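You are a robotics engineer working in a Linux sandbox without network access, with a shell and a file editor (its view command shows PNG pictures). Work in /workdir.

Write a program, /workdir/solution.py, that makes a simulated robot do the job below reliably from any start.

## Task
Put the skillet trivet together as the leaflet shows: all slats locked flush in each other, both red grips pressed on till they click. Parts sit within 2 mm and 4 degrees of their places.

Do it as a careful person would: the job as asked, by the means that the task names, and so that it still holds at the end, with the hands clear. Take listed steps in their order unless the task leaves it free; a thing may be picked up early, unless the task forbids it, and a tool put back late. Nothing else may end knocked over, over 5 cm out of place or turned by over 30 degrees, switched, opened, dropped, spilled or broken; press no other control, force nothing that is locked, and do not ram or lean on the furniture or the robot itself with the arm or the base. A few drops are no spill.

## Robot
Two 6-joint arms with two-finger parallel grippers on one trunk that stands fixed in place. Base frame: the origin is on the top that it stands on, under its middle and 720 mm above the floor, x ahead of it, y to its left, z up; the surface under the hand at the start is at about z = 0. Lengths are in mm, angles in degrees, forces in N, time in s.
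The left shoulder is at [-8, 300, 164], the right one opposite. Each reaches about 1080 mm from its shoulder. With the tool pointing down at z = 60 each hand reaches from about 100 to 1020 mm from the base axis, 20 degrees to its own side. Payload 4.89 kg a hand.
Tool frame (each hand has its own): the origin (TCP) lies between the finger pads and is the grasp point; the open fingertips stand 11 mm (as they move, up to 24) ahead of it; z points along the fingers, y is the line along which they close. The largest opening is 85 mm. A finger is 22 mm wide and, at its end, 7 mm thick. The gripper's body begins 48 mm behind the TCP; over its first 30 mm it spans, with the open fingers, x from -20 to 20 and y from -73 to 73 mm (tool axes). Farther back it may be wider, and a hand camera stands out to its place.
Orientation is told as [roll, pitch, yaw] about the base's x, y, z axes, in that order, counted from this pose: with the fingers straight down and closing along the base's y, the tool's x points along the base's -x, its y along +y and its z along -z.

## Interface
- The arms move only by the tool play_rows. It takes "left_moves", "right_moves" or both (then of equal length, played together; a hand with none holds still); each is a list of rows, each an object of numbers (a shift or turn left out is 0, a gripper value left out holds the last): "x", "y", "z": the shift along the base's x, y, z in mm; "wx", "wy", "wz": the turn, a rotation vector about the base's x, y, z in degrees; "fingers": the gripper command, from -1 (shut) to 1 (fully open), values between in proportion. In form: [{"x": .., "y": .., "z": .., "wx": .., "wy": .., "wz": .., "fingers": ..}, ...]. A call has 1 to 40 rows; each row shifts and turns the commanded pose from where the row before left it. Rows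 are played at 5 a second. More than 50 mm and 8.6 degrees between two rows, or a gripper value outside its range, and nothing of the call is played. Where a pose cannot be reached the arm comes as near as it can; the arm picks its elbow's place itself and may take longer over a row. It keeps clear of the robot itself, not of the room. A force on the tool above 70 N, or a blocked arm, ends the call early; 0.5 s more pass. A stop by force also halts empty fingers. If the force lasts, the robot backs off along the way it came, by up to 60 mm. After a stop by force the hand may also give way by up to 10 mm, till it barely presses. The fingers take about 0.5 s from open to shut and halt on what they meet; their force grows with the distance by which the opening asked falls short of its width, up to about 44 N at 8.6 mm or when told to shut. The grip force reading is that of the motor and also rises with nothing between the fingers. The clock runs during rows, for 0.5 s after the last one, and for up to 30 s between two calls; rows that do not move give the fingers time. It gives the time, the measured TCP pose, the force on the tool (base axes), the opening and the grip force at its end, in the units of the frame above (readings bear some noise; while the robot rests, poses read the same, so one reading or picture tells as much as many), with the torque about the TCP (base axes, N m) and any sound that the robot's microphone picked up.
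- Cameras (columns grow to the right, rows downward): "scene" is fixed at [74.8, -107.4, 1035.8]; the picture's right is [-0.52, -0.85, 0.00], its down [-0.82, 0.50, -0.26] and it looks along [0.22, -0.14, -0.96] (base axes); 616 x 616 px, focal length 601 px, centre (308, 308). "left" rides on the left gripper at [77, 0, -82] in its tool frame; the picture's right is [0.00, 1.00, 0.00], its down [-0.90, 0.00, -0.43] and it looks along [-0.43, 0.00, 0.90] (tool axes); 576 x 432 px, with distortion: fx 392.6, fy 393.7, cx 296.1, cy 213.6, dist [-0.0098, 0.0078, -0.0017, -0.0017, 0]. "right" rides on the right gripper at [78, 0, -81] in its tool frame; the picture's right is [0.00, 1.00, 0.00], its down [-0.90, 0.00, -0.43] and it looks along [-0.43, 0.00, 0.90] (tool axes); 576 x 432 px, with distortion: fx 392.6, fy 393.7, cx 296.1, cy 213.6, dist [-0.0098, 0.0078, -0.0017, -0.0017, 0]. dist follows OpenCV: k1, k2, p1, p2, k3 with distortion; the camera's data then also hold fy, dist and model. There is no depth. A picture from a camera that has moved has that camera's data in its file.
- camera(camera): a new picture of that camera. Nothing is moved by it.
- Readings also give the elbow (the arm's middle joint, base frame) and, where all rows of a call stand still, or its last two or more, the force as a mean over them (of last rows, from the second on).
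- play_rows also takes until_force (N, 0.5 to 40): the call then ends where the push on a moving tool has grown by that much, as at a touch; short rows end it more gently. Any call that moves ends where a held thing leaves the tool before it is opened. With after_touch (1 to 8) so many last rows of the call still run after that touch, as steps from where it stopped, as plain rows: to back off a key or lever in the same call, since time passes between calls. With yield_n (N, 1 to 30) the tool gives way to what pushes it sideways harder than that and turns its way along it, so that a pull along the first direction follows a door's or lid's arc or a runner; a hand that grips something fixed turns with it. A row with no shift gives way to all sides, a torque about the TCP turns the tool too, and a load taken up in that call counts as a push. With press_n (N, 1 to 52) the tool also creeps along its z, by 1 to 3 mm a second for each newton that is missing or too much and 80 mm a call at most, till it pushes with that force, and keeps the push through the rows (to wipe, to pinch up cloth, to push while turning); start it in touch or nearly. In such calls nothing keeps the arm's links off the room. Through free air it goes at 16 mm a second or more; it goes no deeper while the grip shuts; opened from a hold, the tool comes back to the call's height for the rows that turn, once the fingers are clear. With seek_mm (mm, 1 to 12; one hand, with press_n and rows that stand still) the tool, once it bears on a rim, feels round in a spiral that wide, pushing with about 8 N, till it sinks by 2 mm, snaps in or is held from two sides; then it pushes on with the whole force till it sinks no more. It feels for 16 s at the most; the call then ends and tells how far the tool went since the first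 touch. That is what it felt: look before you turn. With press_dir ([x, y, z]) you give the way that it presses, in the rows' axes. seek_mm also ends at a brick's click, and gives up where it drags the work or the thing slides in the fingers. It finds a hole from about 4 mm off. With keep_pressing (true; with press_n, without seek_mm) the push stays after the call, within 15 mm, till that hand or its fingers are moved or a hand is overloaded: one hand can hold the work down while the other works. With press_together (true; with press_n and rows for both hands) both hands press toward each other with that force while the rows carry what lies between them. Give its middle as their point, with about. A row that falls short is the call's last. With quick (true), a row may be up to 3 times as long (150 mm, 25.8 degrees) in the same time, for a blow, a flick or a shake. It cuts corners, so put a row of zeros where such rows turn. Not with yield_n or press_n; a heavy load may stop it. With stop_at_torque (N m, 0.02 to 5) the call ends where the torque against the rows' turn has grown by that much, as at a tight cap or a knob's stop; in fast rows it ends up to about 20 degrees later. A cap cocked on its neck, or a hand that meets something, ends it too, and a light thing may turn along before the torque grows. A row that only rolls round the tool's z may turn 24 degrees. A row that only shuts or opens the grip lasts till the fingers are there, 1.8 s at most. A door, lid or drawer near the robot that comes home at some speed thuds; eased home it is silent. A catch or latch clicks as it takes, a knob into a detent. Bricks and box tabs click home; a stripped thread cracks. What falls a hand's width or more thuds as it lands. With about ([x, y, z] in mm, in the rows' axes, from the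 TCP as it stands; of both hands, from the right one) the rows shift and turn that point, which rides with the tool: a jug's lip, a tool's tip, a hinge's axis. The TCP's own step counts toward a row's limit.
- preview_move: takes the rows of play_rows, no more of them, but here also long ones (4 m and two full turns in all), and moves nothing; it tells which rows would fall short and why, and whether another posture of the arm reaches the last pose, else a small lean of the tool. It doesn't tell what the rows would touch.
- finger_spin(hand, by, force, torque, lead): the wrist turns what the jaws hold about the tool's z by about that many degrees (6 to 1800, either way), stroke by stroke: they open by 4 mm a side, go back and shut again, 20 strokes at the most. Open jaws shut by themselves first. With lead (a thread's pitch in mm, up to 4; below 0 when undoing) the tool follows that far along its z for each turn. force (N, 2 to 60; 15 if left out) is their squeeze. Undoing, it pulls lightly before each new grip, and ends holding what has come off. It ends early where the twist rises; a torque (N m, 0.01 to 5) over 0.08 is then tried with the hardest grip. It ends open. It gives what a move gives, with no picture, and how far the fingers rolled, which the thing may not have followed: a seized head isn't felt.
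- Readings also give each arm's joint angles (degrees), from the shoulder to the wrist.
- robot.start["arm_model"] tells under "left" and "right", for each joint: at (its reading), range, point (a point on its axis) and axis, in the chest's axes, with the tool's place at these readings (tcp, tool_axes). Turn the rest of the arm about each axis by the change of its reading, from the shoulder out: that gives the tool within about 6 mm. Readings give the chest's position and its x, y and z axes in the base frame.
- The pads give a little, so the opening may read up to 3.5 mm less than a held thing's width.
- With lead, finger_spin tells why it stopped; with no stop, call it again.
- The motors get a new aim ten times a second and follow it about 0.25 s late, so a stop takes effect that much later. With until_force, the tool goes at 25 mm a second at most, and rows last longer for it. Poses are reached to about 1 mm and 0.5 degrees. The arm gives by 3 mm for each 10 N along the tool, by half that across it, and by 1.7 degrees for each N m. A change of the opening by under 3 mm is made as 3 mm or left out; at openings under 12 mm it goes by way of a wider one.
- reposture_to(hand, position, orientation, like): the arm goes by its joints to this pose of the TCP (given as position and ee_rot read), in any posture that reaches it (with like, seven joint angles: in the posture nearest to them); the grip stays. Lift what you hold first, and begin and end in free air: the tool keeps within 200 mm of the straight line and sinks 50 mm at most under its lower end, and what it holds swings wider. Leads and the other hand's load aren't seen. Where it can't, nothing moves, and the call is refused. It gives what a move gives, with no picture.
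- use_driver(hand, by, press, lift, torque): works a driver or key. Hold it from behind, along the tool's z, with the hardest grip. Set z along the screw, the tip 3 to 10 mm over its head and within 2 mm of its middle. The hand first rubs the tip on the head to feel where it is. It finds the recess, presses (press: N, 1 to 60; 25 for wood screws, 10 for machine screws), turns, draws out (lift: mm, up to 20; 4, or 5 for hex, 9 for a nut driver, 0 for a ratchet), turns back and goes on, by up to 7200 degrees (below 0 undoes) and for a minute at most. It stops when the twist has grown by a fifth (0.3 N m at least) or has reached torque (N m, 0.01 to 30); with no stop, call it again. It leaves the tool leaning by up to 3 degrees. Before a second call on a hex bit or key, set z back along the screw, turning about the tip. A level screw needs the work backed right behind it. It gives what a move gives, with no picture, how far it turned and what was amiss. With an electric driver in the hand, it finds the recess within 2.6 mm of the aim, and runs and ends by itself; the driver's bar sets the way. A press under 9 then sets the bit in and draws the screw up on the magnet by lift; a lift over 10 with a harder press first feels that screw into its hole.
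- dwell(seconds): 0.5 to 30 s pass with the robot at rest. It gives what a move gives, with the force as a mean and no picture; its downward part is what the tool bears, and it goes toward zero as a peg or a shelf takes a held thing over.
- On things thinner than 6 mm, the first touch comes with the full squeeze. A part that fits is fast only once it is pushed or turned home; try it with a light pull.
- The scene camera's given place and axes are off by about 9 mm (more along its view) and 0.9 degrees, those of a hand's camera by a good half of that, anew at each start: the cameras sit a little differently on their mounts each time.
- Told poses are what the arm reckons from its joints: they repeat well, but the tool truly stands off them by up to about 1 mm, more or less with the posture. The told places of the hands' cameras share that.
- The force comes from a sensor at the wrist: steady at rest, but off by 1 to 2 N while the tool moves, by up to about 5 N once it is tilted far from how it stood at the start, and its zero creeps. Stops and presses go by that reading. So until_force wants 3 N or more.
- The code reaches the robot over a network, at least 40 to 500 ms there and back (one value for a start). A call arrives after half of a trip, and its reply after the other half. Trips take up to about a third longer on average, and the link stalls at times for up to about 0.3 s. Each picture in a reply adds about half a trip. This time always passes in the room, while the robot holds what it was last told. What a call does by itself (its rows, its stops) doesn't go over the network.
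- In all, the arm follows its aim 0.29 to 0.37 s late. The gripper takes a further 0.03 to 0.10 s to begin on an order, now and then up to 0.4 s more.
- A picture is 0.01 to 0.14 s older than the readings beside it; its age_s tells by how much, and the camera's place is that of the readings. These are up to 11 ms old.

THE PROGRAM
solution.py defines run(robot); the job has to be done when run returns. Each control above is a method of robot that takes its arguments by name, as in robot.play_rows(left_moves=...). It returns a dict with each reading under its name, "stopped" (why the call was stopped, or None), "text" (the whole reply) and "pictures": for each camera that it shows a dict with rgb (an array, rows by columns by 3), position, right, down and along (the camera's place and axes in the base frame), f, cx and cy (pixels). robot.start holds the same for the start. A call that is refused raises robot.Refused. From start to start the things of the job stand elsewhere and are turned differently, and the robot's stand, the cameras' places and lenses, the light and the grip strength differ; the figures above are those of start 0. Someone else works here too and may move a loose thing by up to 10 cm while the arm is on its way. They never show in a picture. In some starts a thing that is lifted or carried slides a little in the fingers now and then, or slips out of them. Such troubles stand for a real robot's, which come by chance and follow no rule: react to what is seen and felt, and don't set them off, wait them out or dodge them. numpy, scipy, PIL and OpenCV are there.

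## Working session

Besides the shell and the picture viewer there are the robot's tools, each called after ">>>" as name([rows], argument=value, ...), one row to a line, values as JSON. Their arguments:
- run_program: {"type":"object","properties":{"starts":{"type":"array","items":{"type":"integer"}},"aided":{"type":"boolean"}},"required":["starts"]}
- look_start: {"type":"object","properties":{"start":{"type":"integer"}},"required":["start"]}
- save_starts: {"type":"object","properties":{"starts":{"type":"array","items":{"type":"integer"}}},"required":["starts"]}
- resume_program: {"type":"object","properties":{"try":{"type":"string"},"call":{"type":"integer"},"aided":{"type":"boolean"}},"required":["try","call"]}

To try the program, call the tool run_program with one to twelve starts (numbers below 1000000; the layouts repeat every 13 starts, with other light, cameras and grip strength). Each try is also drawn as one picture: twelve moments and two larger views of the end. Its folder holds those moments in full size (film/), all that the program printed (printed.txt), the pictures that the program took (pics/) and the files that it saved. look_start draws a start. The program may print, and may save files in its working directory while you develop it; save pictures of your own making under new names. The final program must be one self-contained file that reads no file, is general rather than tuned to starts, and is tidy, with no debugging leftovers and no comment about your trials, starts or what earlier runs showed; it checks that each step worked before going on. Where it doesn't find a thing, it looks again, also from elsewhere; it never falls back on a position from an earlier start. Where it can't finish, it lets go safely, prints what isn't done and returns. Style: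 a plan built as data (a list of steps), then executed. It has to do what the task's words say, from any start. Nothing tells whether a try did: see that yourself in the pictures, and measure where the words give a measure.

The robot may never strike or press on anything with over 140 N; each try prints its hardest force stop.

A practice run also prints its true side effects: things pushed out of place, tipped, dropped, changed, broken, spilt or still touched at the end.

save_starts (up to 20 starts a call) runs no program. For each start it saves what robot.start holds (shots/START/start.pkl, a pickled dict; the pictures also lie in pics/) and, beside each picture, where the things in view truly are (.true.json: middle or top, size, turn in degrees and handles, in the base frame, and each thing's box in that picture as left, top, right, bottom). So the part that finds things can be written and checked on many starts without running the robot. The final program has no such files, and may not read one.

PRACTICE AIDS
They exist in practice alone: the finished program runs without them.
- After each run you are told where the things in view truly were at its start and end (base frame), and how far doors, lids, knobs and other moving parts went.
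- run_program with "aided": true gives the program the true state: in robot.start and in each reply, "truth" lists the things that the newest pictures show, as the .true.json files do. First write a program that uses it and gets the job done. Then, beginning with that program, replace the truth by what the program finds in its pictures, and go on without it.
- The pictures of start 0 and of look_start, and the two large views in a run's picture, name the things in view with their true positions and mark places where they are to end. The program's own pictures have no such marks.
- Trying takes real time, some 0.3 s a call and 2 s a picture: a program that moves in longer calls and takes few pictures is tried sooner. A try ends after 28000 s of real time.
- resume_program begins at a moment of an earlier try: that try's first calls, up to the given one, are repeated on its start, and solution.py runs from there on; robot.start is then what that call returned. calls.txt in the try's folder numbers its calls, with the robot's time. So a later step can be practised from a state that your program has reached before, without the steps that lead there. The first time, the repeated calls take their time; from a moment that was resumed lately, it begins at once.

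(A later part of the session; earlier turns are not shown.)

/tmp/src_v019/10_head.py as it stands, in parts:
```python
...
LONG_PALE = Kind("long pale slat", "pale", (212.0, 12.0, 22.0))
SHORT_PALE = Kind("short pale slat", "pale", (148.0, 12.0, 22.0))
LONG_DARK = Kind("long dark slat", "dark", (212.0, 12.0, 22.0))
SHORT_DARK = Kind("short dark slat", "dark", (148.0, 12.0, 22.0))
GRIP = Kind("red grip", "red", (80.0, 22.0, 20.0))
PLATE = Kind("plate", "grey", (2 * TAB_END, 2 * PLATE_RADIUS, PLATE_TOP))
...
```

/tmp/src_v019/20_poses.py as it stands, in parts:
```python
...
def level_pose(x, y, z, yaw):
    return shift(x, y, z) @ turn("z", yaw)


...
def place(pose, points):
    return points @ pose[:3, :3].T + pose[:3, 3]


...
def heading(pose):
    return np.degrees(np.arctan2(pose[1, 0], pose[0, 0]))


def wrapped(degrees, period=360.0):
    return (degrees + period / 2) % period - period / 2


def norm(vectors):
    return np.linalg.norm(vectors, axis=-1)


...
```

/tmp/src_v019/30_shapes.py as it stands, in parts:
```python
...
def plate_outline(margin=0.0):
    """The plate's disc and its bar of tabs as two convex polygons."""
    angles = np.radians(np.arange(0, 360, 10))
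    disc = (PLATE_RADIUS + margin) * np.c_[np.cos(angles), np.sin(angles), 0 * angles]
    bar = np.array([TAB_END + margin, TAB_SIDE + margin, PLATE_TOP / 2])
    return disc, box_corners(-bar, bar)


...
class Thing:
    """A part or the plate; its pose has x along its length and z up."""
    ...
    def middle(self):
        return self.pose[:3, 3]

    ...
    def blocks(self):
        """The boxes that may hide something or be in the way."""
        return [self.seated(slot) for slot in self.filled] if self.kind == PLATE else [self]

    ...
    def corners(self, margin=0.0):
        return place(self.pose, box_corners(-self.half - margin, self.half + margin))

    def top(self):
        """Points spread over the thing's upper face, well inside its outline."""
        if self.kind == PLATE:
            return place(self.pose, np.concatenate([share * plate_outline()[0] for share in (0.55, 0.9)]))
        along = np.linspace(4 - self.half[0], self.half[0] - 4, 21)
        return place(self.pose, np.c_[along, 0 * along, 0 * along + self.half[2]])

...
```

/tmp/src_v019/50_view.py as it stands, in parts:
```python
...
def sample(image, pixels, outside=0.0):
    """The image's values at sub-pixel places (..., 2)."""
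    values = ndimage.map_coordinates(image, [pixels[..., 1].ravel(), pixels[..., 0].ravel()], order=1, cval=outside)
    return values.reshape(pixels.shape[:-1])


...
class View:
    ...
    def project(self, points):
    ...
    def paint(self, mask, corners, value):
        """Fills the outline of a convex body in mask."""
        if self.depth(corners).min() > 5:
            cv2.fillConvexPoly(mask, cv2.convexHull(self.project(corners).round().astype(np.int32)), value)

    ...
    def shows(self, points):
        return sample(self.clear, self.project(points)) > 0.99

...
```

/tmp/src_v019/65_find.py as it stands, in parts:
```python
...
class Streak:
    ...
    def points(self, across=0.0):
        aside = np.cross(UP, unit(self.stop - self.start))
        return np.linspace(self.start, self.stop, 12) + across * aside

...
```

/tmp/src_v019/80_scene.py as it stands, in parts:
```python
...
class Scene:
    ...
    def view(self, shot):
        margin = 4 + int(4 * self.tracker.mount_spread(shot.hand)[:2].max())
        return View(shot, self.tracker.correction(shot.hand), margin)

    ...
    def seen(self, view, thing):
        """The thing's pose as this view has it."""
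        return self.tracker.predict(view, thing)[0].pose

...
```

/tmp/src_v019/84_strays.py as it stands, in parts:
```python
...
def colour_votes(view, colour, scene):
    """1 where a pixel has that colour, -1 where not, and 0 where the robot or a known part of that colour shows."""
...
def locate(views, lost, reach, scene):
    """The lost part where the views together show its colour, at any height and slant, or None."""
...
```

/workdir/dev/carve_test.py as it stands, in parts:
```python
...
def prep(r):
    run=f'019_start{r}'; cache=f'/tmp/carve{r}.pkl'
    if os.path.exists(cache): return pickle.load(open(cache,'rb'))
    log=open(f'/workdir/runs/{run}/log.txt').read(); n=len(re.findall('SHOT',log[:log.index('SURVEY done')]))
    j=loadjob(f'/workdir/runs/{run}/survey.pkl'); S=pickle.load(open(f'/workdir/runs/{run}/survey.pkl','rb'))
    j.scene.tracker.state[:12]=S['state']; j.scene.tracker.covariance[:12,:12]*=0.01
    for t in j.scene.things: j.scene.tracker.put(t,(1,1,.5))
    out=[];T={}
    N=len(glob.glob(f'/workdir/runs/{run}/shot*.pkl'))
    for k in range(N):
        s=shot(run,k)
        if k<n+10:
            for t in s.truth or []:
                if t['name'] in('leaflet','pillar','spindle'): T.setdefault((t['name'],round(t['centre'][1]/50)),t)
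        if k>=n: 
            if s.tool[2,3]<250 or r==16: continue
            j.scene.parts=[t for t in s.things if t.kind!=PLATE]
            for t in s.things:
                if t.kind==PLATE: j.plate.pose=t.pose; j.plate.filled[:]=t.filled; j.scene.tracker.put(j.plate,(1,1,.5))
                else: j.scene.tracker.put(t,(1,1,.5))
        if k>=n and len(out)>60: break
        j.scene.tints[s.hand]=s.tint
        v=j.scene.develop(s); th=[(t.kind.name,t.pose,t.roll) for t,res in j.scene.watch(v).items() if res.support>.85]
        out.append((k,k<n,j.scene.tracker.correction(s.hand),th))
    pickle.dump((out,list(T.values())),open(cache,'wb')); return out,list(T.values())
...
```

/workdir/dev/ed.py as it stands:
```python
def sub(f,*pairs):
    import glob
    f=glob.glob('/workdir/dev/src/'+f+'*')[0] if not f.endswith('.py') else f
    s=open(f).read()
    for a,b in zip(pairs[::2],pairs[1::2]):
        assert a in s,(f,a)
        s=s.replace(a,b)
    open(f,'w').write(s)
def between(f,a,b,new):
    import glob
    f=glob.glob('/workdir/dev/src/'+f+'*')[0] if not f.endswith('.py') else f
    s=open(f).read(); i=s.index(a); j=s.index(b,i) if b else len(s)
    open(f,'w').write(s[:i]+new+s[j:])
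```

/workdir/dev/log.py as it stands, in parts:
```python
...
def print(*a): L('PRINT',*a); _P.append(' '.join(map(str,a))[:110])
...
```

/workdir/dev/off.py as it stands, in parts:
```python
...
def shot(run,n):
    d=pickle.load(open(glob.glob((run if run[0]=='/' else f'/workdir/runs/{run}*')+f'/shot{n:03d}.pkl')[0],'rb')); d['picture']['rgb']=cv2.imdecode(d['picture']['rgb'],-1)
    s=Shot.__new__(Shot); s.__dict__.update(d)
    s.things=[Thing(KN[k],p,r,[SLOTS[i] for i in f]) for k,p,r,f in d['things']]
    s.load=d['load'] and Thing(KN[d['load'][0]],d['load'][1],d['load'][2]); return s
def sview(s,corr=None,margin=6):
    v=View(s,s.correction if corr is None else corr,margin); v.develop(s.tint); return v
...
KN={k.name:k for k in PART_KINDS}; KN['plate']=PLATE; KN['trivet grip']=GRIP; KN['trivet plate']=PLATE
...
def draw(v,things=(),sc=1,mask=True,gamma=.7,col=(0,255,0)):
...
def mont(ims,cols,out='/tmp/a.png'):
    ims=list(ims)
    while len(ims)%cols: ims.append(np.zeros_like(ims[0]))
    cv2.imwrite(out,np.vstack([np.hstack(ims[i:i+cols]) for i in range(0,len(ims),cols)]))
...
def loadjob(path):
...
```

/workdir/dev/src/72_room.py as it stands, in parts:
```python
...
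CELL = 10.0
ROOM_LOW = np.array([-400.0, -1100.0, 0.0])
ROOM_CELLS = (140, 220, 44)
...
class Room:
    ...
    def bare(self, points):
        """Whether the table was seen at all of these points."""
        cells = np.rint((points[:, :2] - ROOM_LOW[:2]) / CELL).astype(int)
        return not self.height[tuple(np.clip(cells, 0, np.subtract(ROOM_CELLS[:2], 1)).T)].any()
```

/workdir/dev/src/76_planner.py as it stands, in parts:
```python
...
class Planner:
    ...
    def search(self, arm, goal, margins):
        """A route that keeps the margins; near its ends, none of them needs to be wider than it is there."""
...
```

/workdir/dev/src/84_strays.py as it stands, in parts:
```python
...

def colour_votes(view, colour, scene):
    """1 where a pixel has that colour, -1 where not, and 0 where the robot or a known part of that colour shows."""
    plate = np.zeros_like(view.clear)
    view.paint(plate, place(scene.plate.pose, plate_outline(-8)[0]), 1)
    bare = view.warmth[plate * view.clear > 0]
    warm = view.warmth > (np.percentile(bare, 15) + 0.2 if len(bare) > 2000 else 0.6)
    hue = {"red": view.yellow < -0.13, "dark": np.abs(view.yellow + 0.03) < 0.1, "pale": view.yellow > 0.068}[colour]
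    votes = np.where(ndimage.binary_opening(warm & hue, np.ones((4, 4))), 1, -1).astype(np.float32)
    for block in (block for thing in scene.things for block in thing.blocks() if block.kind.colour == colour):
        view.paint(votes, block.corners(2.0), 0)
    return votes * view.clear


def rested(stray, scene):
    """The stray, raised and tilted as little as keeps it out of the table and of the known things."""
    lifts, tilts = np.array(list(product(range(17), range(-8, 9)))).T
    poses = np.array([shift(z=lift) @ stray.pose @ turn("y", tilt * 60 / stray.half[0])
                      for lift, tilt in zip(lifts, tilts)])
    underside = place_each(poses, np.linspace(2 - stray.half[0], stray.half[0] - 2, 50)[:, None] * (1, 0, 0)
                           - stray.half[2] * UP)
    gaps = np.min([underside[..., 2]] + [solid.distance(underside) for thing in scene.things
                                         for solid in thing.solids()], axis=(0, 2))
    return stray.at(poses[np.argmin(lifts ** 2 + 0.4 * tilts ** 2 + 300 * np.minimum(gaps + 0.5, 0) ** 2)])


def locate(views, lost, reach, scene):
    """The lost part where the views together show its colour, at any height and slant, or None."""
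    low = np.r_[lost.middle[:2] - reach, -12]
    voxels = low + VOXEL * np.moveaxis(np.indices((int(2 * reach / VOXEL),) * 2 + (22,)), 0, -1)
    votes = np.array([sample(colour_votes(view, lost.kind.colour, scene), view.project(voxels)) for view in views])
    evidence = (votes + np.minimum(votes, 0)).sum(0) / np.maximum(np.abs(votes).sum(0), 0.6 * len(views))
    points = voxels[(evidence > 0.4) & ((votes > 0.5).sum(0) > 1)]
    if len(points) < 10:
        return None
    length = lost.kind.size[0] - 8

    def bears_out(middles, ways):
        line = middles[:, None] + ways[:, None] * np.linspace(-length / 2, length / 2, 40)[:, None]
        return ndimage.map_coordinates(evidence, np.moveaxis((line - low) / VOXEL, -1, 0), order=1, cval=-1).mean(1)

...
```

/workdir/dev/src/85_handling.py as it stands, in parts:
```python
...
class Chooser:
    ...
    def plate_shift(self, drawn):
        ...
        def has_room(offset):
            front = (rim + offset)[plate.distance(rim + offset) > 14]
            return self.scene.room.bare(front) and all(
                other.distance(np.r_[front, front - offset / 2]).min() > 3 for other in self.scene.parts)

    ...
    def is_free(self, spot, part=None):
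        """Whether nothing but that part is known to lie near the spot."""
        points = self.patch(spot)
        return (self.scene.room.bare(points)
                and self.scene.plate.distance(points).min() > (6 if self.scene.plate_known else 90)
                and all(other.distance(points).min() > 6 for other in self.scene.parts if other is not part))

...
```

View /tmp/a.png

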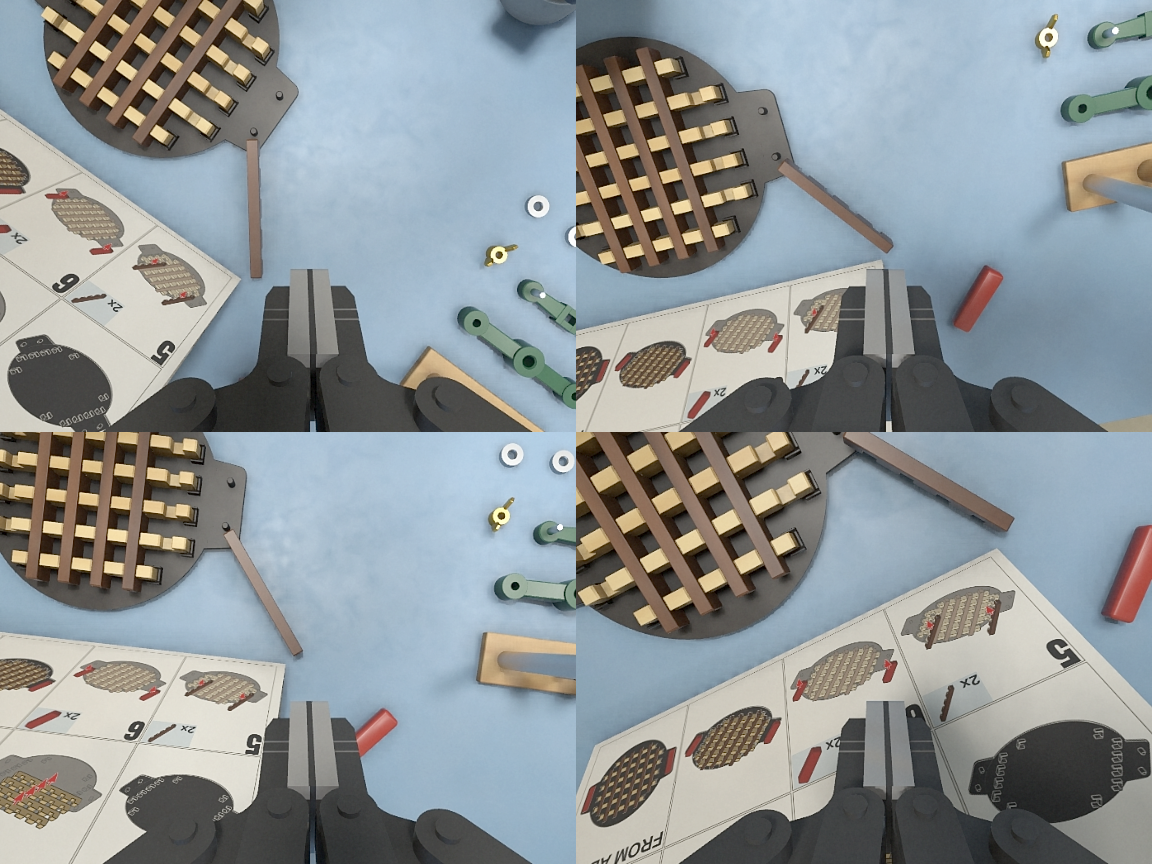

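```bash
cd /workdir; cat > /tmp/l5.py <<'E'
exec(open('/workdir/dev/off.py').read())
run='019_start14'
j=loadjob('/workdir/runs/019_start14/end.pkl'); sc=j.scene
ims=[]
S=Thing(SHORT_DARK,level_pose(391,-103,15,-142))
for n in (56,57,58,59):
    v=sview(shot(run,n)); vo=colour_votes(v,'dark',sc)
    im=draw(v,mask=False); im[vo>0]=(0,255,0); im[vo==0]//=2; ims.append(im)
    plate = np.zeros_like(v.clear); v.paint(plate, place(sc.plate.pose, plate_outline(-8)[0]), 1); bare = v.warmth[plate * v.clear > 0]
    px=v.project(S.top())
    print(n,np.percentile(bare,[5,15,30]),sample(v.warmth,px)[::3],sample(v.yellow,px)[::5])
mont(ims,2)
E
OMP_NUM_THREADS=1 python3 /tmp/l5.py; sed -n 1,171p dev/src/65_find.py
```

```text
56 [0.37 0.4  0.58] [0.71 0.69 0.69 0.69 0.66 0.64 0.62] [-0.03 -0.03 -0.04 -0.04 -0.02]
57 [0.39 0.43 0.71] [0.69 0.74 0.75 0.76 0.75 0.74 0.69] [-0.04 -0.03 -0.04 -0.04 -0.02]
58 [0.37 0.42 0.68] [0.63 0.6  0.58 0.56 0.55 0.54 0.52] [-0.03 -0.03 -0.03 -0.02 -0.01]
59 [0.38 0.42 0.61] [0.73 0.72 0.69 0.67 0.63 0.59 0.55] [-0.04 -0.03 -0.03 -0.03 -0.02]
# ---------------------------------------------------------------- finding things in a picture

MAP_STEP = 2.0      # mm for each cell of a picture's map
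OVERHEAD = 0.3      # seen more from the side than this, a toppled slat looks like an upright one


@dataclass
class Streak:
    """A thin, warm-coloured stretch in a picture: perhaps a part, or some of one."""
    start: np.ndarray
    stop: np.ndarray

    @property
    def length(self):
        return norm(self.stop - self.start)

    def points(self, across=0.0):
        aside = np.cross(UP, unit(self.stop - self.start))
        return np.linspace(self.start, self.stop, 12) + across * aside

    def guessed_whole(self, view):
        """Points along all that the streak may be, where the view cuts it off."""
        way, spare = unit(self.stop - self.start), np.clip(LONG_PALE.size[0] - self.length, 15, 120)
        return np.linspace(*(end + out * (15 if view.shows((end + 12 * out)[None])[0] else spare)
                             for end, out in ((self.start, -way), (self.stop, way))), 12)


def sideways(view, line):
    """How far to the side of a level line of points the camera stands, as the sine of its angle."""
    return unit(view.eye - line.mean(0)) @ unit(np.cross(UP, line[-1] - line[0]))


def colour_at(view, points):
    """The colour class of the part that these points lie on, or None."""
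    pixels = view.project(points[view.shows(points)])
    if len(pixels) < 2 or np.median(sample(view.warmth, pixels)) < 0.3:
        return None
    yellow = np.median(sample(view.yellow, pixels))
    return "red" if yellow < -0.13 else "dark" if yellow < 0.068 else "pale"


def colour_of(view, thing):
    along = np.linspace(-25, 25, 7) if thing.kind == GRIP else np.mean(teeth(thing.kind), axis=1)
    return colour_at(view, place(thing.pose, np.c_[along, 0 * along, 0 * along + thing.half[2]]))


def looks_right(view, thing):
    """Whether the thing's top has its colour, and is toothed just where it should be."""
    if colour_of(view, thing) != thing.kind.colour:
        return False
    if thing.kind == GRIP or thing.roll == ON_SIDE:
        return True
    along = np.arange(6 - thing.half[0], thing.half[0] - 6)
    top = place(thing.pose, np.c_[along, 0 * along, 0 * along + thing.half[2]])
    shade = np.log(sample(view.channels[TOOTH], view.project(top)) + 6)
    ripple = (shade - ndimage.gaussian_filter1d(shade, 10, mode="nearest")) * np.exp(2j * np.pi * along / PITCH)
    ripple = abs(ripple[view.shows(top)].mean())
    return ripple > 0.012 if notches_up(thing.kind, thing.roll) else ripple < 0.025


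def shows_holes(view, grip):
    """Whether the grip turns its two holes up."""
    around = np.radians(np.arange(0, 360, 45))
    ring = np.c_[np.cos(around), np.sin(around), 0 * around]
    holes = [[place(grip.pose, (way * PEG_SIDE, 0, grip.half[2]) + radius * ring) for radius in (1.5, 6.5)]
             for way in (-1, 1)]
    shades = [np.median(sample(view.channels[RED], view.project(hole)), axis=1)
              for hole in np.array(holes) if view.shows(hole).all()]
    return bool(shades) and all(inner < 0.75 * outer for inner, outer in shades)


def longest_run(points):
    """The best straight, unbroken band among points (n, 2): its two ends, and the points that are left."""
    angles = np.radians(np.arange(0, 180, 1.5))
    offsets = (points - points.mean(0)) @ np.array([-np.sin(angles), np.cos(angles)])
    bins = np.rint((offsets - offsets.min()) / MAP_STEP).astype(int)
    counts = np.array([np.bincount(column, minlength=bins.max() + 1) for column in bins.T], float)
    counts = ndimage.gaussian_filter1d(counts, 3.0, axis=1, mode="constant")
    angle, offset = np.unravel_index(counts.argmax(), counts.shape)
    aside = np.abs(bins[:, angle] - offset) * MAP_STEP
    along = points @ [np.cos(angles[angle]), np.sin(angles[angle])]
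    order = np.sort(along[aside < 9])
    run = max(np.split(order, np.flatnonzero(np.diff(order) > 15) + 1), key=len)
    taken = (aside < 17) & (along >= run[0] - 3) & (along <= run[-1] + 3)
    middle = points[taken].mean(0)
    way = np.linalg.svd(points[taken] - middle, full_matrices=False)[2][0]
    extent = (points[taken] - middle) @ way
    return middle + way * extent.min(), middle + way * extent.max(), points[~taken]


def find_streaks(view, height, known):
    """The streaks at about that height which the known things don't account for."""
    free = view.clear.copy()
    for thing in known:
        for block in thing.blocks():
            view.paint(free, block.corners(2.0), 0)
    free *= view.channels[WARM] > 18
    (warmth, free), origin = view.from_above([view.warmth * view.clear, free], height, MAP_STEP)
    thin = cv2.morphologyEx(warmth, cv2.MORPH_TOPHAT, cv2.getStructuringElement(cv2.MORPH_ELLIPSE, (23, 23)))
    mask = ndimage.binary_opening((thin > 0.2) & (warmth > 0.35) & (free > 0.5), np.ones((3, 3)))
    labels, count = ndimage.label(mask)
    streaks = []
    for label in range(1, count + 1):
        points = origin + MAP_STEP * np.argwhere(labels == label)
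        for _ in range(6):
            if len(points) < 40:
                break
            start, stop, points = longest_run(points)
            streaks.append(Streak(np.r_[start, height], np.r_[stop, height]))
    return [streak for streak in streaks if streak.length > 28]


def on_table(view, streak):
    """Whether the table shows beside the streak."""
    beside = [np.max([sample(view.table, view.project(streak.points(way * across))) for across in (12, 18, 24, 32)],
                     axis=0).mean() for way in (-1, 1)]
    return max(beside) > 0.5


def identify(view, streak, others, spread):
    """The best fit of a part that lies flat along the streak, or None. One end may be hidden if it is long."""
    way = unit(streak.stop - streak.start)
    shown = view.shows(np.array([streak.start - 7 * way, streak.stop + 7 * way]))
    if shown.sum() < (1 if streak.length > SHORT_PALE.size[0] + 28 else 2):
        return None
    yaw = np.degrees(np.arctan2(way[1], way[0]))
    fits = []
    toppled = [(ON_SIDE, 0), (ON_SIDE, 180), (UPSIDE_DOWN, 0)] if abs(sideways(view, streak.points())) < OVERHEAD else []
    for roll, flip in [(UPRIGHT, 0)] + toppled:
        for kind in PART_KINDS:
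            excess = streak.length - kind.size[0]
            if not (-22 if shown.all() else -40) < excess < (40 if shown.all() else 15) or (kind == GRIP and roll):
                continue
            half = half_size(kind, roll)
            middle = (streak.start + streak.stop) / 2 + (int(shown[1]) - int(shown[0])) * excess / 2 * way
            middle += (view.eye - middle) * (2 * half[2] - middle[2]) / (view.eye[2] - middle[2])
            thing = Thing(kind, level_pose(*middle[:2], half[2], yaw + flip), roll)
            if (colour_of(view, thing) == "red") != (kind == GRIP):
                continue
            result = fit(view, thing, np.r_[8, 8, spread, 4], others,
                         reach=(8 + abs(excess) / 2, 12, 2.5 * spread[0], 300 / kind.size[0] + 1))
            if (result.good and result.in_view > 0.6 and result.ends_found >= shown.sum() and not result.ends_missing
                    and result.support > (0.8 if roll else 0.7) and looks_right(view, result.thing)):
                fits.append(result)
    return max(fits, key=lambda result: result.evidence, default=None)


def find_plate(view, plate, others, spread):
    """Looks for the plate's round rim anywhere in the view, then for its tabs."""
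    (table, clear), origin = view.from_above([view.table, view.clear], PLATE_TOP, MAP_STEP)
    slope = np.stack(np.gradient(cv2.GaussianBlur(table, (0, 0), 2.5)), -1)
    border = (table > 0.5) & ~ndimage.binary_erosion(table > 0.5) & ndimage.binary_erosion(clear > 0.5, iterations=5)
    radius = PLATE_RADIUS / MAP_STEP
    pad = int(radius) + 1
    centres = np.rint(np.argwhere(border) - radius * unit(slope[border])).astype(int) + pad
    votes = np.zeros(np.add(table.shape, 2 * pad), np.float32)
    np.add.at(votes, tuple(centres.T), 1)
    votes = cv2.GaussianBlur(votes, (0, 0), 2.5)
    middle = origin + MAP_STEP * (np.array(np.unravel_index(votes.argmax(), votes.shape)) - pad)

    angles = np.radians(np.arange(360))
    ring = np.stack([np.c_[middle + r * np.c_[np.cos(angles), np.sin(angles)], 0 * angles + PLATE_TOP]
                     for r in (140, 146, 152)])
    covered = (view.shows(ring) * (1 - 2 * sample(view.table, view.project(ring)))).mean(0)
    tabs = ndimage.uniform_filter1d(covered, 37, mode="wrap").reshape(2, 180).sum(0)
    yaw = heading(plate.pose) + wrapped(tabs.argmax() - heading(plate.pose), 180)
    result = fit(view, plate.at(level_pose(*middle, PLATE_TOP / 2, yaw)), np.r_[6, 6, spread, 5], others,
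                 reach=(8, 8, 2.5 * spread[0], 7))
    dark = np.median(sample(view.table, view.project(result.thing.top()))) < 0.5
    whole = result.in_view > 0.35 and result.ends_found and not result.ends_missing
    return result if result.good and whole and dark else None
```

View /tmp/a.png

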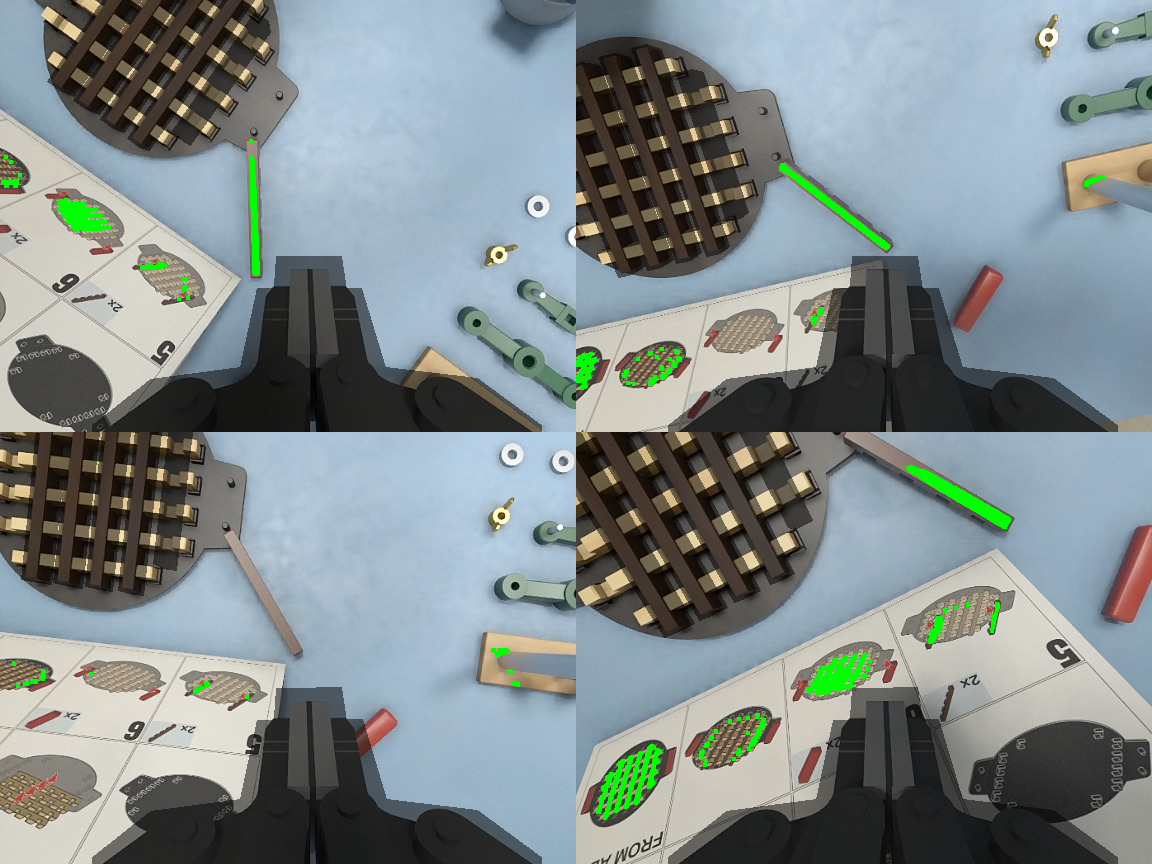

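```bash
cd /workdir; grep -H "LOCATE" runs/01[3-9]*/log.txt | sed 's/runs.//; s/.log.txt//' | cut -c1-170; grep -c slipped runs/019*/log.txt | tr '\n' ' '; cat dev/inject.py
```

```text
013_start0:[443|743] LOCATE 4 sds(395.0,-279.5,33.6)@101.2 -> ('sds/90(394.1,-278.6,35.6)@-79.1', np.float64(0.1), 'err[-1.9, -1.6, -0.1]') 0.5s
013_start0:[451|759] LOCATE 6 sds/90(394.1,-278.6,35.6)@-79.1 -> ('sds/90(394.6,-279.6,35.9)@-78.8', np.float64(-0.1), 'err[-1.4, -2.6, 0.2]') 0.2s
013_start0:[512|854] LOCATE 4 sds(395.1,-278.4,33.2)@-78.8 -> ('sds/90(391.9,-267.0,48.0)@-69.7', np.float64(16.4), 'err[-4.1, 11.0, 9.3]') 0.4s
013_start0:[520|870] LOCATE 6 sds/90(391.9,-267.0,48.0)@-69.7 -> ('sds/90(382.2,-287.7,6.4)@-81.0', np.float64(0.1), 'err[-13.8, -9.7, -2.0]') 0.3s
013_start0:[551|922] LOCATE 4 sds(395.1,-278.4,33.2)@-78.8 -> ('sds/90(544.3,-431.7,44.0)@-68.6', np.float64(-33.4), 'err[149.3, -153.7, 10.4]') 0.5s
013_start0:[559|934] LOCATE 6 sds/90(544.3,-431.7,44.0)@-68.6 -> None 0.2s
013_start12:[393|729] LOCATE 4 lds(-172.4,-251.7,11.0)@-19.1 -> None 0.3s
013_start5:[419|826] LOCATE 4 lds(349.6,-257.0,33.9)@177.1 -> ('lds/90(343.8,-259.5,36.9)@-1.6', np.float64(2.4), 'err[-5.2, -2.5, 1.4]') 0.4s
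013_start5:[425|838] LOCATE 6 lds/90(343.8,-259.5,36.9)@-1.6 -> ('lds/90(347.6,-258.0,36.3)@-2.9', np.float64(0.0), 'err[-1.4, -1.0, 0.1]') 0.2s
013_start9:[330|527] LOCATE 4 lds(272.1,-307.3,33.6)@-0.6 -> ('lds/90(270.8,-305.3,36.1)@-0.5', np.float64(0.2), 'err[-1.2, -1.3, -0.5]') 0.4s
013_start9:[338|540] LOCATE 6 lds/90(270.8,-305.3,36.1)@-0.5 -> ('lds/90(271.5,-305.2,36.1)@-0.2', np.float64(0.3), 'err[-0.5, -1.2, -0.2]') 0.3s
013_start9:[375|598] LOCATE 4 lds(272.1,-307.3,33.6)@-0.6 -> ('lds/90(264.8,-302.6,12.2)@-0.9', np.float64(3.0), 'err[-7.2, 1.4, -0.9]') 0.4s
013_start9:[385|617] LOCATE 6 lds/90(264.8,-302.6,12.2)@-0.9 -> ('lds/90(269.8,-303.9,36.2)@-0.4', np.float64(0.5), 'err[-2.2, 0.1, -0.4]') 0.3s
013_start9:[423|678] LOCATE 4 lds(272.1,-307.3,33.6)@-0.6 -> ('lds/90(270.6,-305.2,36.5)@-0.4', np.float64(0.2), 'err[-1.4, -1.2, -0.4]') 0.4s
013_start9:[433|692] LOCATE 6 lds/90(270.6,-305.2,36.5)@-0.4 -> ('lds/90(271.7,-305.1,36.1)@-0.3', np.float64(0.2), 'err[-0.3, -1.1, -0.3]') 0.3s
013_start9:[475|754] LOCATE 4 lds(272.1,-307.3,33.6)@-0.6 -> ('lds/90(280.3,-304.3,34.8)@1.2', np.float64(-16.8), 'err[8.3, 0.7, 1.2]') 0.4s
013_start9:[489|775] LOCATE 6 lds/90(280.3,-304.3,34.8)@1.2 -> ('lds/90(273.9,-306.0,36.3)@-0.3', np.float64(-0.5), 'err[1.9, -1.0, -0.3]') 0.2s
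013_start9:[531|836] LOCATE 4 lds(272.1,-307.3,33.6)@-0.6 -> ('lds/90(275.5,-303.7,36.2)@-0.9', np.float64(-2.6), 'err[3.5, -0.7, -0.9]') 0.4s
013_start9:[543|855] LOCATE 6 lds/90(275.5,-303.7,36.2)@-0.9 -> ('lds/90(271.9,-303.9,35.7)@-0.1', np.float64(0.1), 'err[-0.1, -0.9, -0.1]') 0.3s
013_start9:[581|915] LOCATE 4 lds(272.1,-307.3,33.6)@-0.6 -> ('lds/90(271.5,-302.1,35.6)@-0.8', np.float64(0.1), 'err[-0.5, 0.9, -0.8]') 0.4s
013_start9:[589|930] LOCATE 6 lds/90(271.5,-302.1,35.6)@-0.8 -> ('lds/90(272.4,-302.5,36.0)@-0.7', np.float64(0.2), 'err[0.4, 0.5, -0.7]') 0.3s
019_start14:[463|766] LOCATE 4 sds(356.0,-150.7,56.1)@-155.6 -> None 0.3s
019_start14:[664|1117] LOCATE 4 sds(303.9,-381.7,19.0)@0.9 -> None 0.4s
019_start14:[828|1394] LOCATE 4 sds(303.9,-381.8,19.0)@0.9 -> None 0.4s
019_start14:[990|1706] LOCATE 4 sds(303.9,-381.9,19.0)@0.9 -> ('sds/90(504.4,-439.1,46.0)@-77.3', np.float64(-39.6), 'err[203.4, -227.1, -78.3]') 0.4s
019_start14:[996|1718] LOCATE 6 sds/90(504.4,-439.1,46.0)@-77.3 -> None 0.2s
019_start14:[1141|2007] LOCATE 4 sds(303.9,-381.9,19.0)@0.9 -> None 0.3s
019_start14:[1295|2305] LOCATE 4 sds(303.9,-381.9,19.0)@0.9 -> None 0.3s
019_start14:[1446|2573] LOCATE 4 sds(303.9,-381.8,19.0)@0.9 -> None 0.3s
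019_start14:[1600|2867] LOCATE 4 sds(303.9,-381.8,19.0)@0.9 -> None 0.3s
019_start14:[1746|3140] LOCATE 4 sds(303.9,-381.8,19.0)@0.8 -> None 0.4s
019_start15:[134|222] LOCATE 4 lps(368.1,-233.9,56.3)@-90.1 -> ('lps/90(358.8,-301.7,19.1)@91.5', np.float64(7.6), 'err[0.8, -1.7, -0.5]') 0.4s
019_start15:[144|240] LOCATE 6 lps/90(358.8,-301.7,19.1)@91.5 -> ('lps/90(358.3,-301.8,14.4)@91.7', np.float64(5.0), 'err[0.3, -1.8, -0.3]') 0.3s
019_start16:[100|163] LOCATE 4 lps(319.4,-132.8,57.0)@89.9 -> None 0.4s
019_start16:[609|952] LOCATE 4 lps(464.4,-383.9,11.0)@91.0 -> ('lps/90(463.8,-380.0,7.2)@-90.0', np.float64(0.5), 'err[2.8, 2.0, 1.0]') 0.4s
019_start16:[617|970] LOCATE 6 lps/90(463.8,-380.0,7.2)@-90.0 -> ('lps/90(461.3,-378.1,22.8)@-90.7', np.float64(8.1), 'err[0.3, 3.9, 0.3]') 0.3s
019_start16:[652|1017] LOCATE 4 lps(464.4,-383.9,11.0)@91.0 -> ('lps/90(429.3,-366.3,40.2)@67.1', np.float64(19.7), 'err[2.3, 5.7, -3.9]') 0.3s
019_start16:[660|1028] LOCATE 6 lps/90(429.3,-366.3,40.2)@67.1 -> ('lps/90(430.9,-360.7,24.2)@71.1', np.float64(-10.1), 'err[3.9, 11.3, 0.1]') 0.3s
019_start16:[694|1075] LOCATE 4 lps(464.4,-383.9,11.0)@91.0 -> ('lps/90(388.7,-573.6,35.0)@59.0', np.float64(16.3), 'err[-102.3, -197.6, -41.0]') 0.4s
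019_start16:[700|1085] LOCATE 6 lps/90(388.7,-573.6,35.0)@59.0 -> None 0.2s
019_start17:[126|207] LOCATE 4 lps(299.0,38.2,56.4)@90.0 -> ('lps/90(340.7,91.7,24.9)@-96.4', np.float64(10.3), 'err[-2.3, 2.7, -1.4]') 0.3s
019_start17:[132|215] LOCATE 6 lps/90(340.7,91.7,24.9)@-96.4 -> ('lps/90(341.7,89.6,16.1)@-95.5', np.float64(5.1), 'err[-1.3, 0.6, -0.5]') 0.3s
019_start25:[583|880] LOCATE 4 lds(334.8,-160.7,56.2)@2.2 -> ('lds/90(247.5,-212.2,28.6)@29.5', np.float64(12.5), 'err[-6.5, -1.2, 2.5]') 0.4s
019_start25:[591|894] LOCATE 6 lds/90(247.5,-212.2,28.6)@29.5 -> ('lds/90(253.3,-209.2,31.0)@28.3', np.float64(12.0), 'err[-0.7, 1.8, 1.3]') 0.3s
runs/019_start13/log.txt:0 runs/019_start14/log.txt:2 runs/019_start15/log.txt:2 runs/019_start16/log.txt:4 runs/019_start17/log.txt:2 runs/019_start18/log.txt:0 runs/019_start19/log.txt:0 runs/019_start20/log.txt:1 runs/019_start21/log.txt:3 runs/019_start22/log.txt:0 runs/019_start23/log.txt:0 runs/019_start25/log.txt:4 # ---- dev only: drops a carried part on purpose, to try the recovery
def _hook(r,name,kw):
    h='left' if 'left_moves' in kw else 'right'; rows=kw.get(h+'_moves',[]); j=_S['job']; arm=j.arms[HANDS.index(h)]
    mode=_S.get('armed')
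    if name!='play_rows' or not mode or arm.load is None or len(rows)<6 or len(kw)>1: return getattr(r,name)(**kw)
    path=arm.held(arm.tool)[0].middle+np.cumsum([[q.get(a,0) for a in 'xyz'] for q in rows],0); d=norm((path-j.plate.middle)[:,:2])
    k=np.flatnonzero(d<mode)
    if not len(k): return r.play_rows(**kw)
    k=max(min(k[0]-1,len(rows)-4),1); rows=[dict(q) for q in rows[:k+3]]; rows[k]['fingers']=0.2; rows+=[{'x':0.},{'x':0.},{'z':40.},{'x':0.},{'fingers':-1.},{'x':0.},{'x':0.}]
    _S['armed']=None; L('INJECTED DROP',nm(arm.held(arm.tool)[0])); rep=r.play_rows(**{h+'_moves':rows[:40]}); rep['stopped']='stopped: the held thing left the tool'; return rep
_S['hook']=_hook
_aim=Job.aim
def aim(s,arm,slot):
    _S['armed']=INJECT.pop(sidx(slot),None)
    try: return _aim(s,arm,slot)
    finally: _S['armed']=None
Job.aim=aim
INJECT={1:90,3:600,5:90,7:110,9:600,11:90,12:600}
```

```bash
cd /workdir; python3 - <<'E'
exec(open('/workdir/dev/ed.py').read())
between('84',"def colour_votes","def rested",'''def colour_votes(view, colour, scene):
    """1 where a pixel has that colour, -1 where not, and 0 where the robot or a known part of that colour shows.

    Before the plate, whose own grey is much like a dark slat's in the glare, the votes are graded.
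    """
    plate = np.zeros_like(view.clear)
    for outline in plate_outline(3):
        view.paint(plate, place(scene.plate.pose, outline), 1)
    bare = view.warmth[plate * view.clear * (1 - view.table) > 0]
    least = np.where(plate > 0, np.percentile(bare, 15) + 0.15 if len(bare) > 2000 else 0.55, 0.36)
    hue = {"red": view.yellow < -0.13, "dark": np.abs(view.yellow + 0.03) < 0.1, "pale": view.yellow > 0.068}[colour]
    votes = ndimage.grey_opening(np.where(hue, np.clip((view.warmth - least) / 0.07, -1, 1), -1), (4, 4))
    for block in (block for thing in scene.things for block in thing.blocks() if block.kind.colour == colour):
        view.paint(votes, block.corners(2.0), 0)
    return votes * view.clear


''')
sub('84',"""    evidence = (votes + np.minimum(votes, 0)).sum(0) / np.maximum(np.abs(votes).sum(0), 0.6 * len(views))
""","""    evidence = (votes + np.minimum(votes, 0)).sum(0) / np.maximum(np.abs(votes).sum(0), min(0.6 * len(views), 3.6))
    evidence[~scene.room.bare(voxels[:, :, 0])] = -0.5
""")
sub('72','''        """Whether the table was seen at all of these points."""
        cells = np.rint((points[:, :2] - ROOM_LOW[:2]) / CELL).astype(int)
        return not self.height[tuple(np.clip(cells, 0, np.subtract(ROOM_CELLS[:2], 1)).T)].any()''',
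'''        """At which of these points the table, or one of the known things, has been seen."""
        cells = np.moveaxis((points[..., :2] - ROOM_LOW[:2]) / CELL, -1, 0)
        return ndimage.map_coordinates(self.height, cells, order=0, mode="nearest") == 0''')
sub('85',"self.scene.room.bare(front) and","self.scene.room.bare(front).all() and","self.scene.room.bare(points)\n","self.scene.room.bare(points).all()\n")
E
cat > dev/stray_test.py <<'E'
exec(open('/workdir/dev/off.py').read())
import re
KS={'sds':SHORT_DARK,'lds':LONG_DARK,'sps':SHORT_PALE,'lps':LONG_PALE,'rg':GRIP}
for run in sys.argv[1].split():
    shots=[];j=loadjob(f'/workdir/runs/{run}/end.pkl'); cnt=0
    for l in open(f'/workdir/runs/{run}/log.txt'):
        if m:=re.search(r'SHOT (\d+)',l): shots.append(int(m[1]))
        if m:=re.search(r'LOCATE (\d+) (\w+)[/\d]*\(([-\d.]+),([-\d.]+),([-\d.]+)\)@([-\d.]+) -> (.*)',l):
            cnt+=1
            if cnt>6: break
            n=int(m[1]); S=[shot(run,k) for k in shots[-n:]]; sc=j.scene
            sc.parts=[t for t in S[-1].things if t.kind!=PLATE]
            for t in S[-1].things:
                if t.kind==PLATE: sc.plate.pose=t.pose; sc.plate.filled[:]=t.filled
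            lost=Thing(KS[m[2]],level_pose(*map(float,m.groups()[2:6])))
            r=locate([sview(s) for s in S],lost,280 if n==4 else 150,sc)
            T=[t for s in S for t in s.truth or [] if KN.get(t['name'])==lost.kind]
            e=None
            if r:
                t=min(T,key=lambda t:norm(r.middle[:2]-t['centre'][:2])); d=r.middle-t['centre']; c,s=np.cos(np.radians(t['yaw'])),np.sin(np.radians(t['yaw']))
                e=np.array([d[0]*c+d[1]*s,d[1]*c-d[0]*s,d[2],wrapped(heading(r.pose)-t['yaw'],180)]).round(1)
            print(run[4:],shots[-1],n,m[2],e,'| was',m[7][m[7].find('err'):][:26] if 'err' in m[7] else None,flush=True)
E
export OMP_NUM_THREADS=1; (python3 dev/stray_test.py "013_start0 013_start5 013_start9 013_start12" > /tmp/s1.out 2>&1 & python3 dev/stray_test.py "019_start14 019_start15 019_start16 019_start17 019_start25" > /tmp/s2.out 2>&1; wait); cat /tmp/s1.out /tmp/s2.out
```

```text
start0 59 4 sds [ 1.5 -2.2 10.3 -0.3] | was err[-1.9, -1.6, -0.1]') 0.
start0 61 6 sds [ 1.5 -2.   9.9  0. ] | was err[-1.4, -2.6, 0.2]') 0.2
start0 69 4 sds [13.6  5.8 10.4  8.8] | was err[-4.1, 11.0, 9.3]') 0.4
start0 71 6 sds [-0.8  1.4 10.4 -0.2] | was err[-13.8, -9.7, -2.0]') 0
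start0 76 4 sds [-151.6  -88.4   25.1   -9.4] | was err[149.3, -153.7, 10.4]')
start0 78 6 sds [-150.7  -90.9   21.2  -10.1] | was None
start5 62 4 lds [-169.4    5.9   26.9  -89.1] | was err[-5.2, -2.5, 1.4]') 0.4
start5 64 6 lds [-1.3 -1.3  9.7  0. ] | was err[-1.4, -1.0, 0.1]') 0.2
start9 43 4 lds [ 3.7  1.2 10.2 -0.8] | was err[-1.2, -1.3, -0.5]') 0.
start9 45 6 lds [ 0.7  1.3  9.6 -0.4] | was err[-0.5, -1.2, -0.2]') 0.
start9 52 4 lds [ 0.3  0.6 17.1 -0.9] | was err[-7.2, 1.4, -0.9]') 0.4
start9 54 6 lds [ 2.4 -0.4 10.  -0.6] | was err[-2.2, 0.1, -0.4]') 0.3
start9 61 4 lds [ 0.3  1.3  9.7 -0.4] | was err[-1.4, -1.2, -0.4]') 0.
start9 63 6 lds [ 1.4  1.  10.2 -0.3] | was err[-0.3, -1.1, -0.3]') 0.
start12 61 4 lds [306.2 377.8 -30.4  12.7] | was None
start14 59 4 sds [ 55.1 219.7  -8.3  55.8] | was None
start14 108 4 sds [ 180.6 -152.8   12.7  -87. ] | was None
start14 151 4 sds [ 180.7 -131.7  -13.5  -88.5] | was None
start14 194 4 sds [ 181.4 -143.1  -13.   -88.8] | was err[203.4, -227.1, -78.3]'
start14 196 6 sds [ 182.9 -159.2   -1.8  -88.7] | was None
start14 239 4 sds [178.7 -76.1  29.  -88. ] | was None
start15 31 4 lps [-0.7  1.2 11.  -1. ] | was err[0.8, -1.7, -0.5]') 0.4
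start15 33 6 lps [ 0.9  0.4 -2.2 -0.2] | was err[0.3, -1.8, -0.3]') 0.3
start16 25 4 lps [-0.9  0.8  2.6  0.4] | was None
start16 113 4 lps [  1.8  -3.  -21.8   1.1] | was err[2.8, 2.0, 1.0]') 0.4s
start16 115 6 lps [ 3.8 -0.3 -6.6  0.2] | was err[0.3, 3.9, 0.3]') 0.3s
start16 122 4 lps [ 8.6 -0.2 10.3 -4.2] | was err[2.3, 5.7, -3.9]') 0.3s
start16 124 6 lps [14.5 -0.1 -4.6  0.2] | was err[3.9, 11.3, 0.1]') 0.3s
start16 131 4 lps [-174.4  136.7  -17.7  -40.7] | was err[-102.3, -197.6, -41.0]
start17 31 4 lps [ -1.   -0.1 -10.    0. ] | was err[-2.3, 2.7, -1.4]') 0.3
start17 33 6 lps [-0.  -0.8 -3.8 -0.3] | was err[-1.3, 0.6, -0.5]') 0.3
start25 81 4 lds [ 1.5 -0.7  3.9  0.9] | was err[-6.5, -1.2, 2.5]') 0.4
start25 83 6 lds [ 0.2 -0.9  1.4  0.3] | was err[-0.7, 1.8, 1.3]') 0.3s
```

```bash
cd /workdir; python3 - <<'E'
exec(open('/workdir/dev/ed.py').read())
between('84',"def colour_votes","def rested",'''def colour_votes(view, colour, scene):
    """From 1 where a pixel has that colour to -1 where not; 0 where something may hide a stray part of that colour."""
    plate = np.zeros_like(view.clear)
    for outline in plate_outline(3):
        view.paint(plate, place(scene.plate.pose, outline), 1)
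    grey = view.warmth[plate * view.clear * (1 - view.table) > 0]
    least = np.where(plate > 0, np.percentile(grey, 15) + 0.15 if len(grey) > 2000 else 0.55, 0.36)
    hue = {"red": view.yellow < -0.13, "dark": np.abs(view.yellow + 0.03) < 0.1, "pale": view.yellow > 0.068}[colour]
    votes = ndimage.grey_opening(np.where(hue, np.clip((view.warmth - least) / 0.07, -1, 1), -1), (4, 4))
    other = (1 - plate) * (1 - view.table)
    for block in (block for thing in scene.things for block in thing.blocks()):
        view.paint(other, block.corners(2.0), 0)
        if block.kind.colour == colour:
            view.paint(votes, block.corners(2.0), 0)
    broad = ndimage.grey_opening(other * view.clear, int(45 * view.focal[0] / view.eye[2]))
    broad = ndimage.binary_dilation(broad, iterations=30, mask=other > 0)
    return votes * view.clear * ~broad


''')
sub('84',"""    evidence[~scene.room.bare(voxels[:, :, 0])] = -0.5
""","")
E
export OMP_NUM_THREADS=1; (python3 dev/stray_test.py "013_start0 013_start5 013_start9 013_start12" > /tmp/s1.out 2>&1 & python3 dev/stray_test.py "019_start14 019_start15 019_start16 019_start17 019_start25" > /tmp/s2.out 2>&1; wait); cat /tmp/s1.out /tmp/s2.out | cut -c1-60
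```

```text
start0 59 4 sds [ 1.7 -2.2  9.6 -0.3] | was err[-1.9, -1.6, 
start0 61 6 sds [ 1.9 -2.   9.8  0.2] | was err[-1.4, -2.6, 
start0 69 4 sds [8.5 6.4 9.4 5.9] | was err[-4.1, 11.0, 9.3]
start0 71 6 sds [0.9 2.7 9.4 1.1] | was err[-13.8, -9.7, -2.
start0 76 4 sds [-11.9   0.9  28.2  -0.6] | was err[149.3, -
start0 78 6 sds None | was None
start5 62 4 lds [-4.1 -1.9 13.3  1.2] | was err[-5.2, -2.5, 
start5 64 6 lds [-1.3 -1.3  9.7  0. ] | was err[-1.4, -1.0, 
start9 43 4 lds [ 2.9  1.  10.7 -0.6] | was err[-1.2, -1.3, 
start9 45 6 lds [ 0.7  1.3  9.6 -0.4] | was err[-0.5, -1.2, 
start9 52 4 lds [ 3.8 -0.6 10.1 -0.8] | was err[-7.2, 1.4, -
start9 54 6 lds [ 2.4 -0.4 10.  -0.6] | was err[-2.2, 0.1, -
start9 61 4 lds [ 0.6  1.3  9.5 -0.4] | was err[-1.4, -1.2, 
start9 63 6 lds [ 1.4  1.  10.2 -0.3] | was err[-0.3, -1.1, 
start12 61 4 lds None | was None
start14 59 4 sds [-1.1  0.   4.  -0.3] | was None
start14 108 4 sds None | was None
start14 151 4 sds None | was None
start14 194 4 sds None | was err[203.4, -227.1, -78.3]'
start14 196 6 sds None | was None
start14 239 4 sds None | was None
start15 31 4 lps [-0.7  1.2 11.  -1. ] | was err[0.8, -1.7, 
start15 33 6 lps [ 0.9  0.4 -2.2 -0.2] | was err[0.3, -1.8, 
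start16 25 4 lps [-1.4  0.8  1.3  0.3] | was None
start16 113 4 lps [15.4 -0.3 -4.5 -0.7] | was err[2.8, 2.0, 
start16 115 6 lps [11.3 -0.2 -3.3  0. ] | was err[0.3, 3.9, 
start16 122 4 lps [ 9.4  0.3 -6.7  0.2] | was err[2.3, 5.7, 
start16 124 6 lps [ 6.4 -0.4  0.1  0.3] | was err[3.9, 11.3,
start16 131 4 lps [-176.6  126.1   21.5  -24.1] | was err[-1
start17 31 4 lps [ -1.   -0.1 -10.    0. ] | was err[-2.3, 2
start17 33 6 lps [-0.  -0.8 -3.8 -0.3] | was err[-1.3, 0.6, 
start25 81 4 lds [ 0.5 -0.7  3.3  0.8] | was err[-6.5, -1.2,
start25 83 6 lds [ 0.2 -0.9  1.4  0.3] | was err[-0.7, 1.8, 
```

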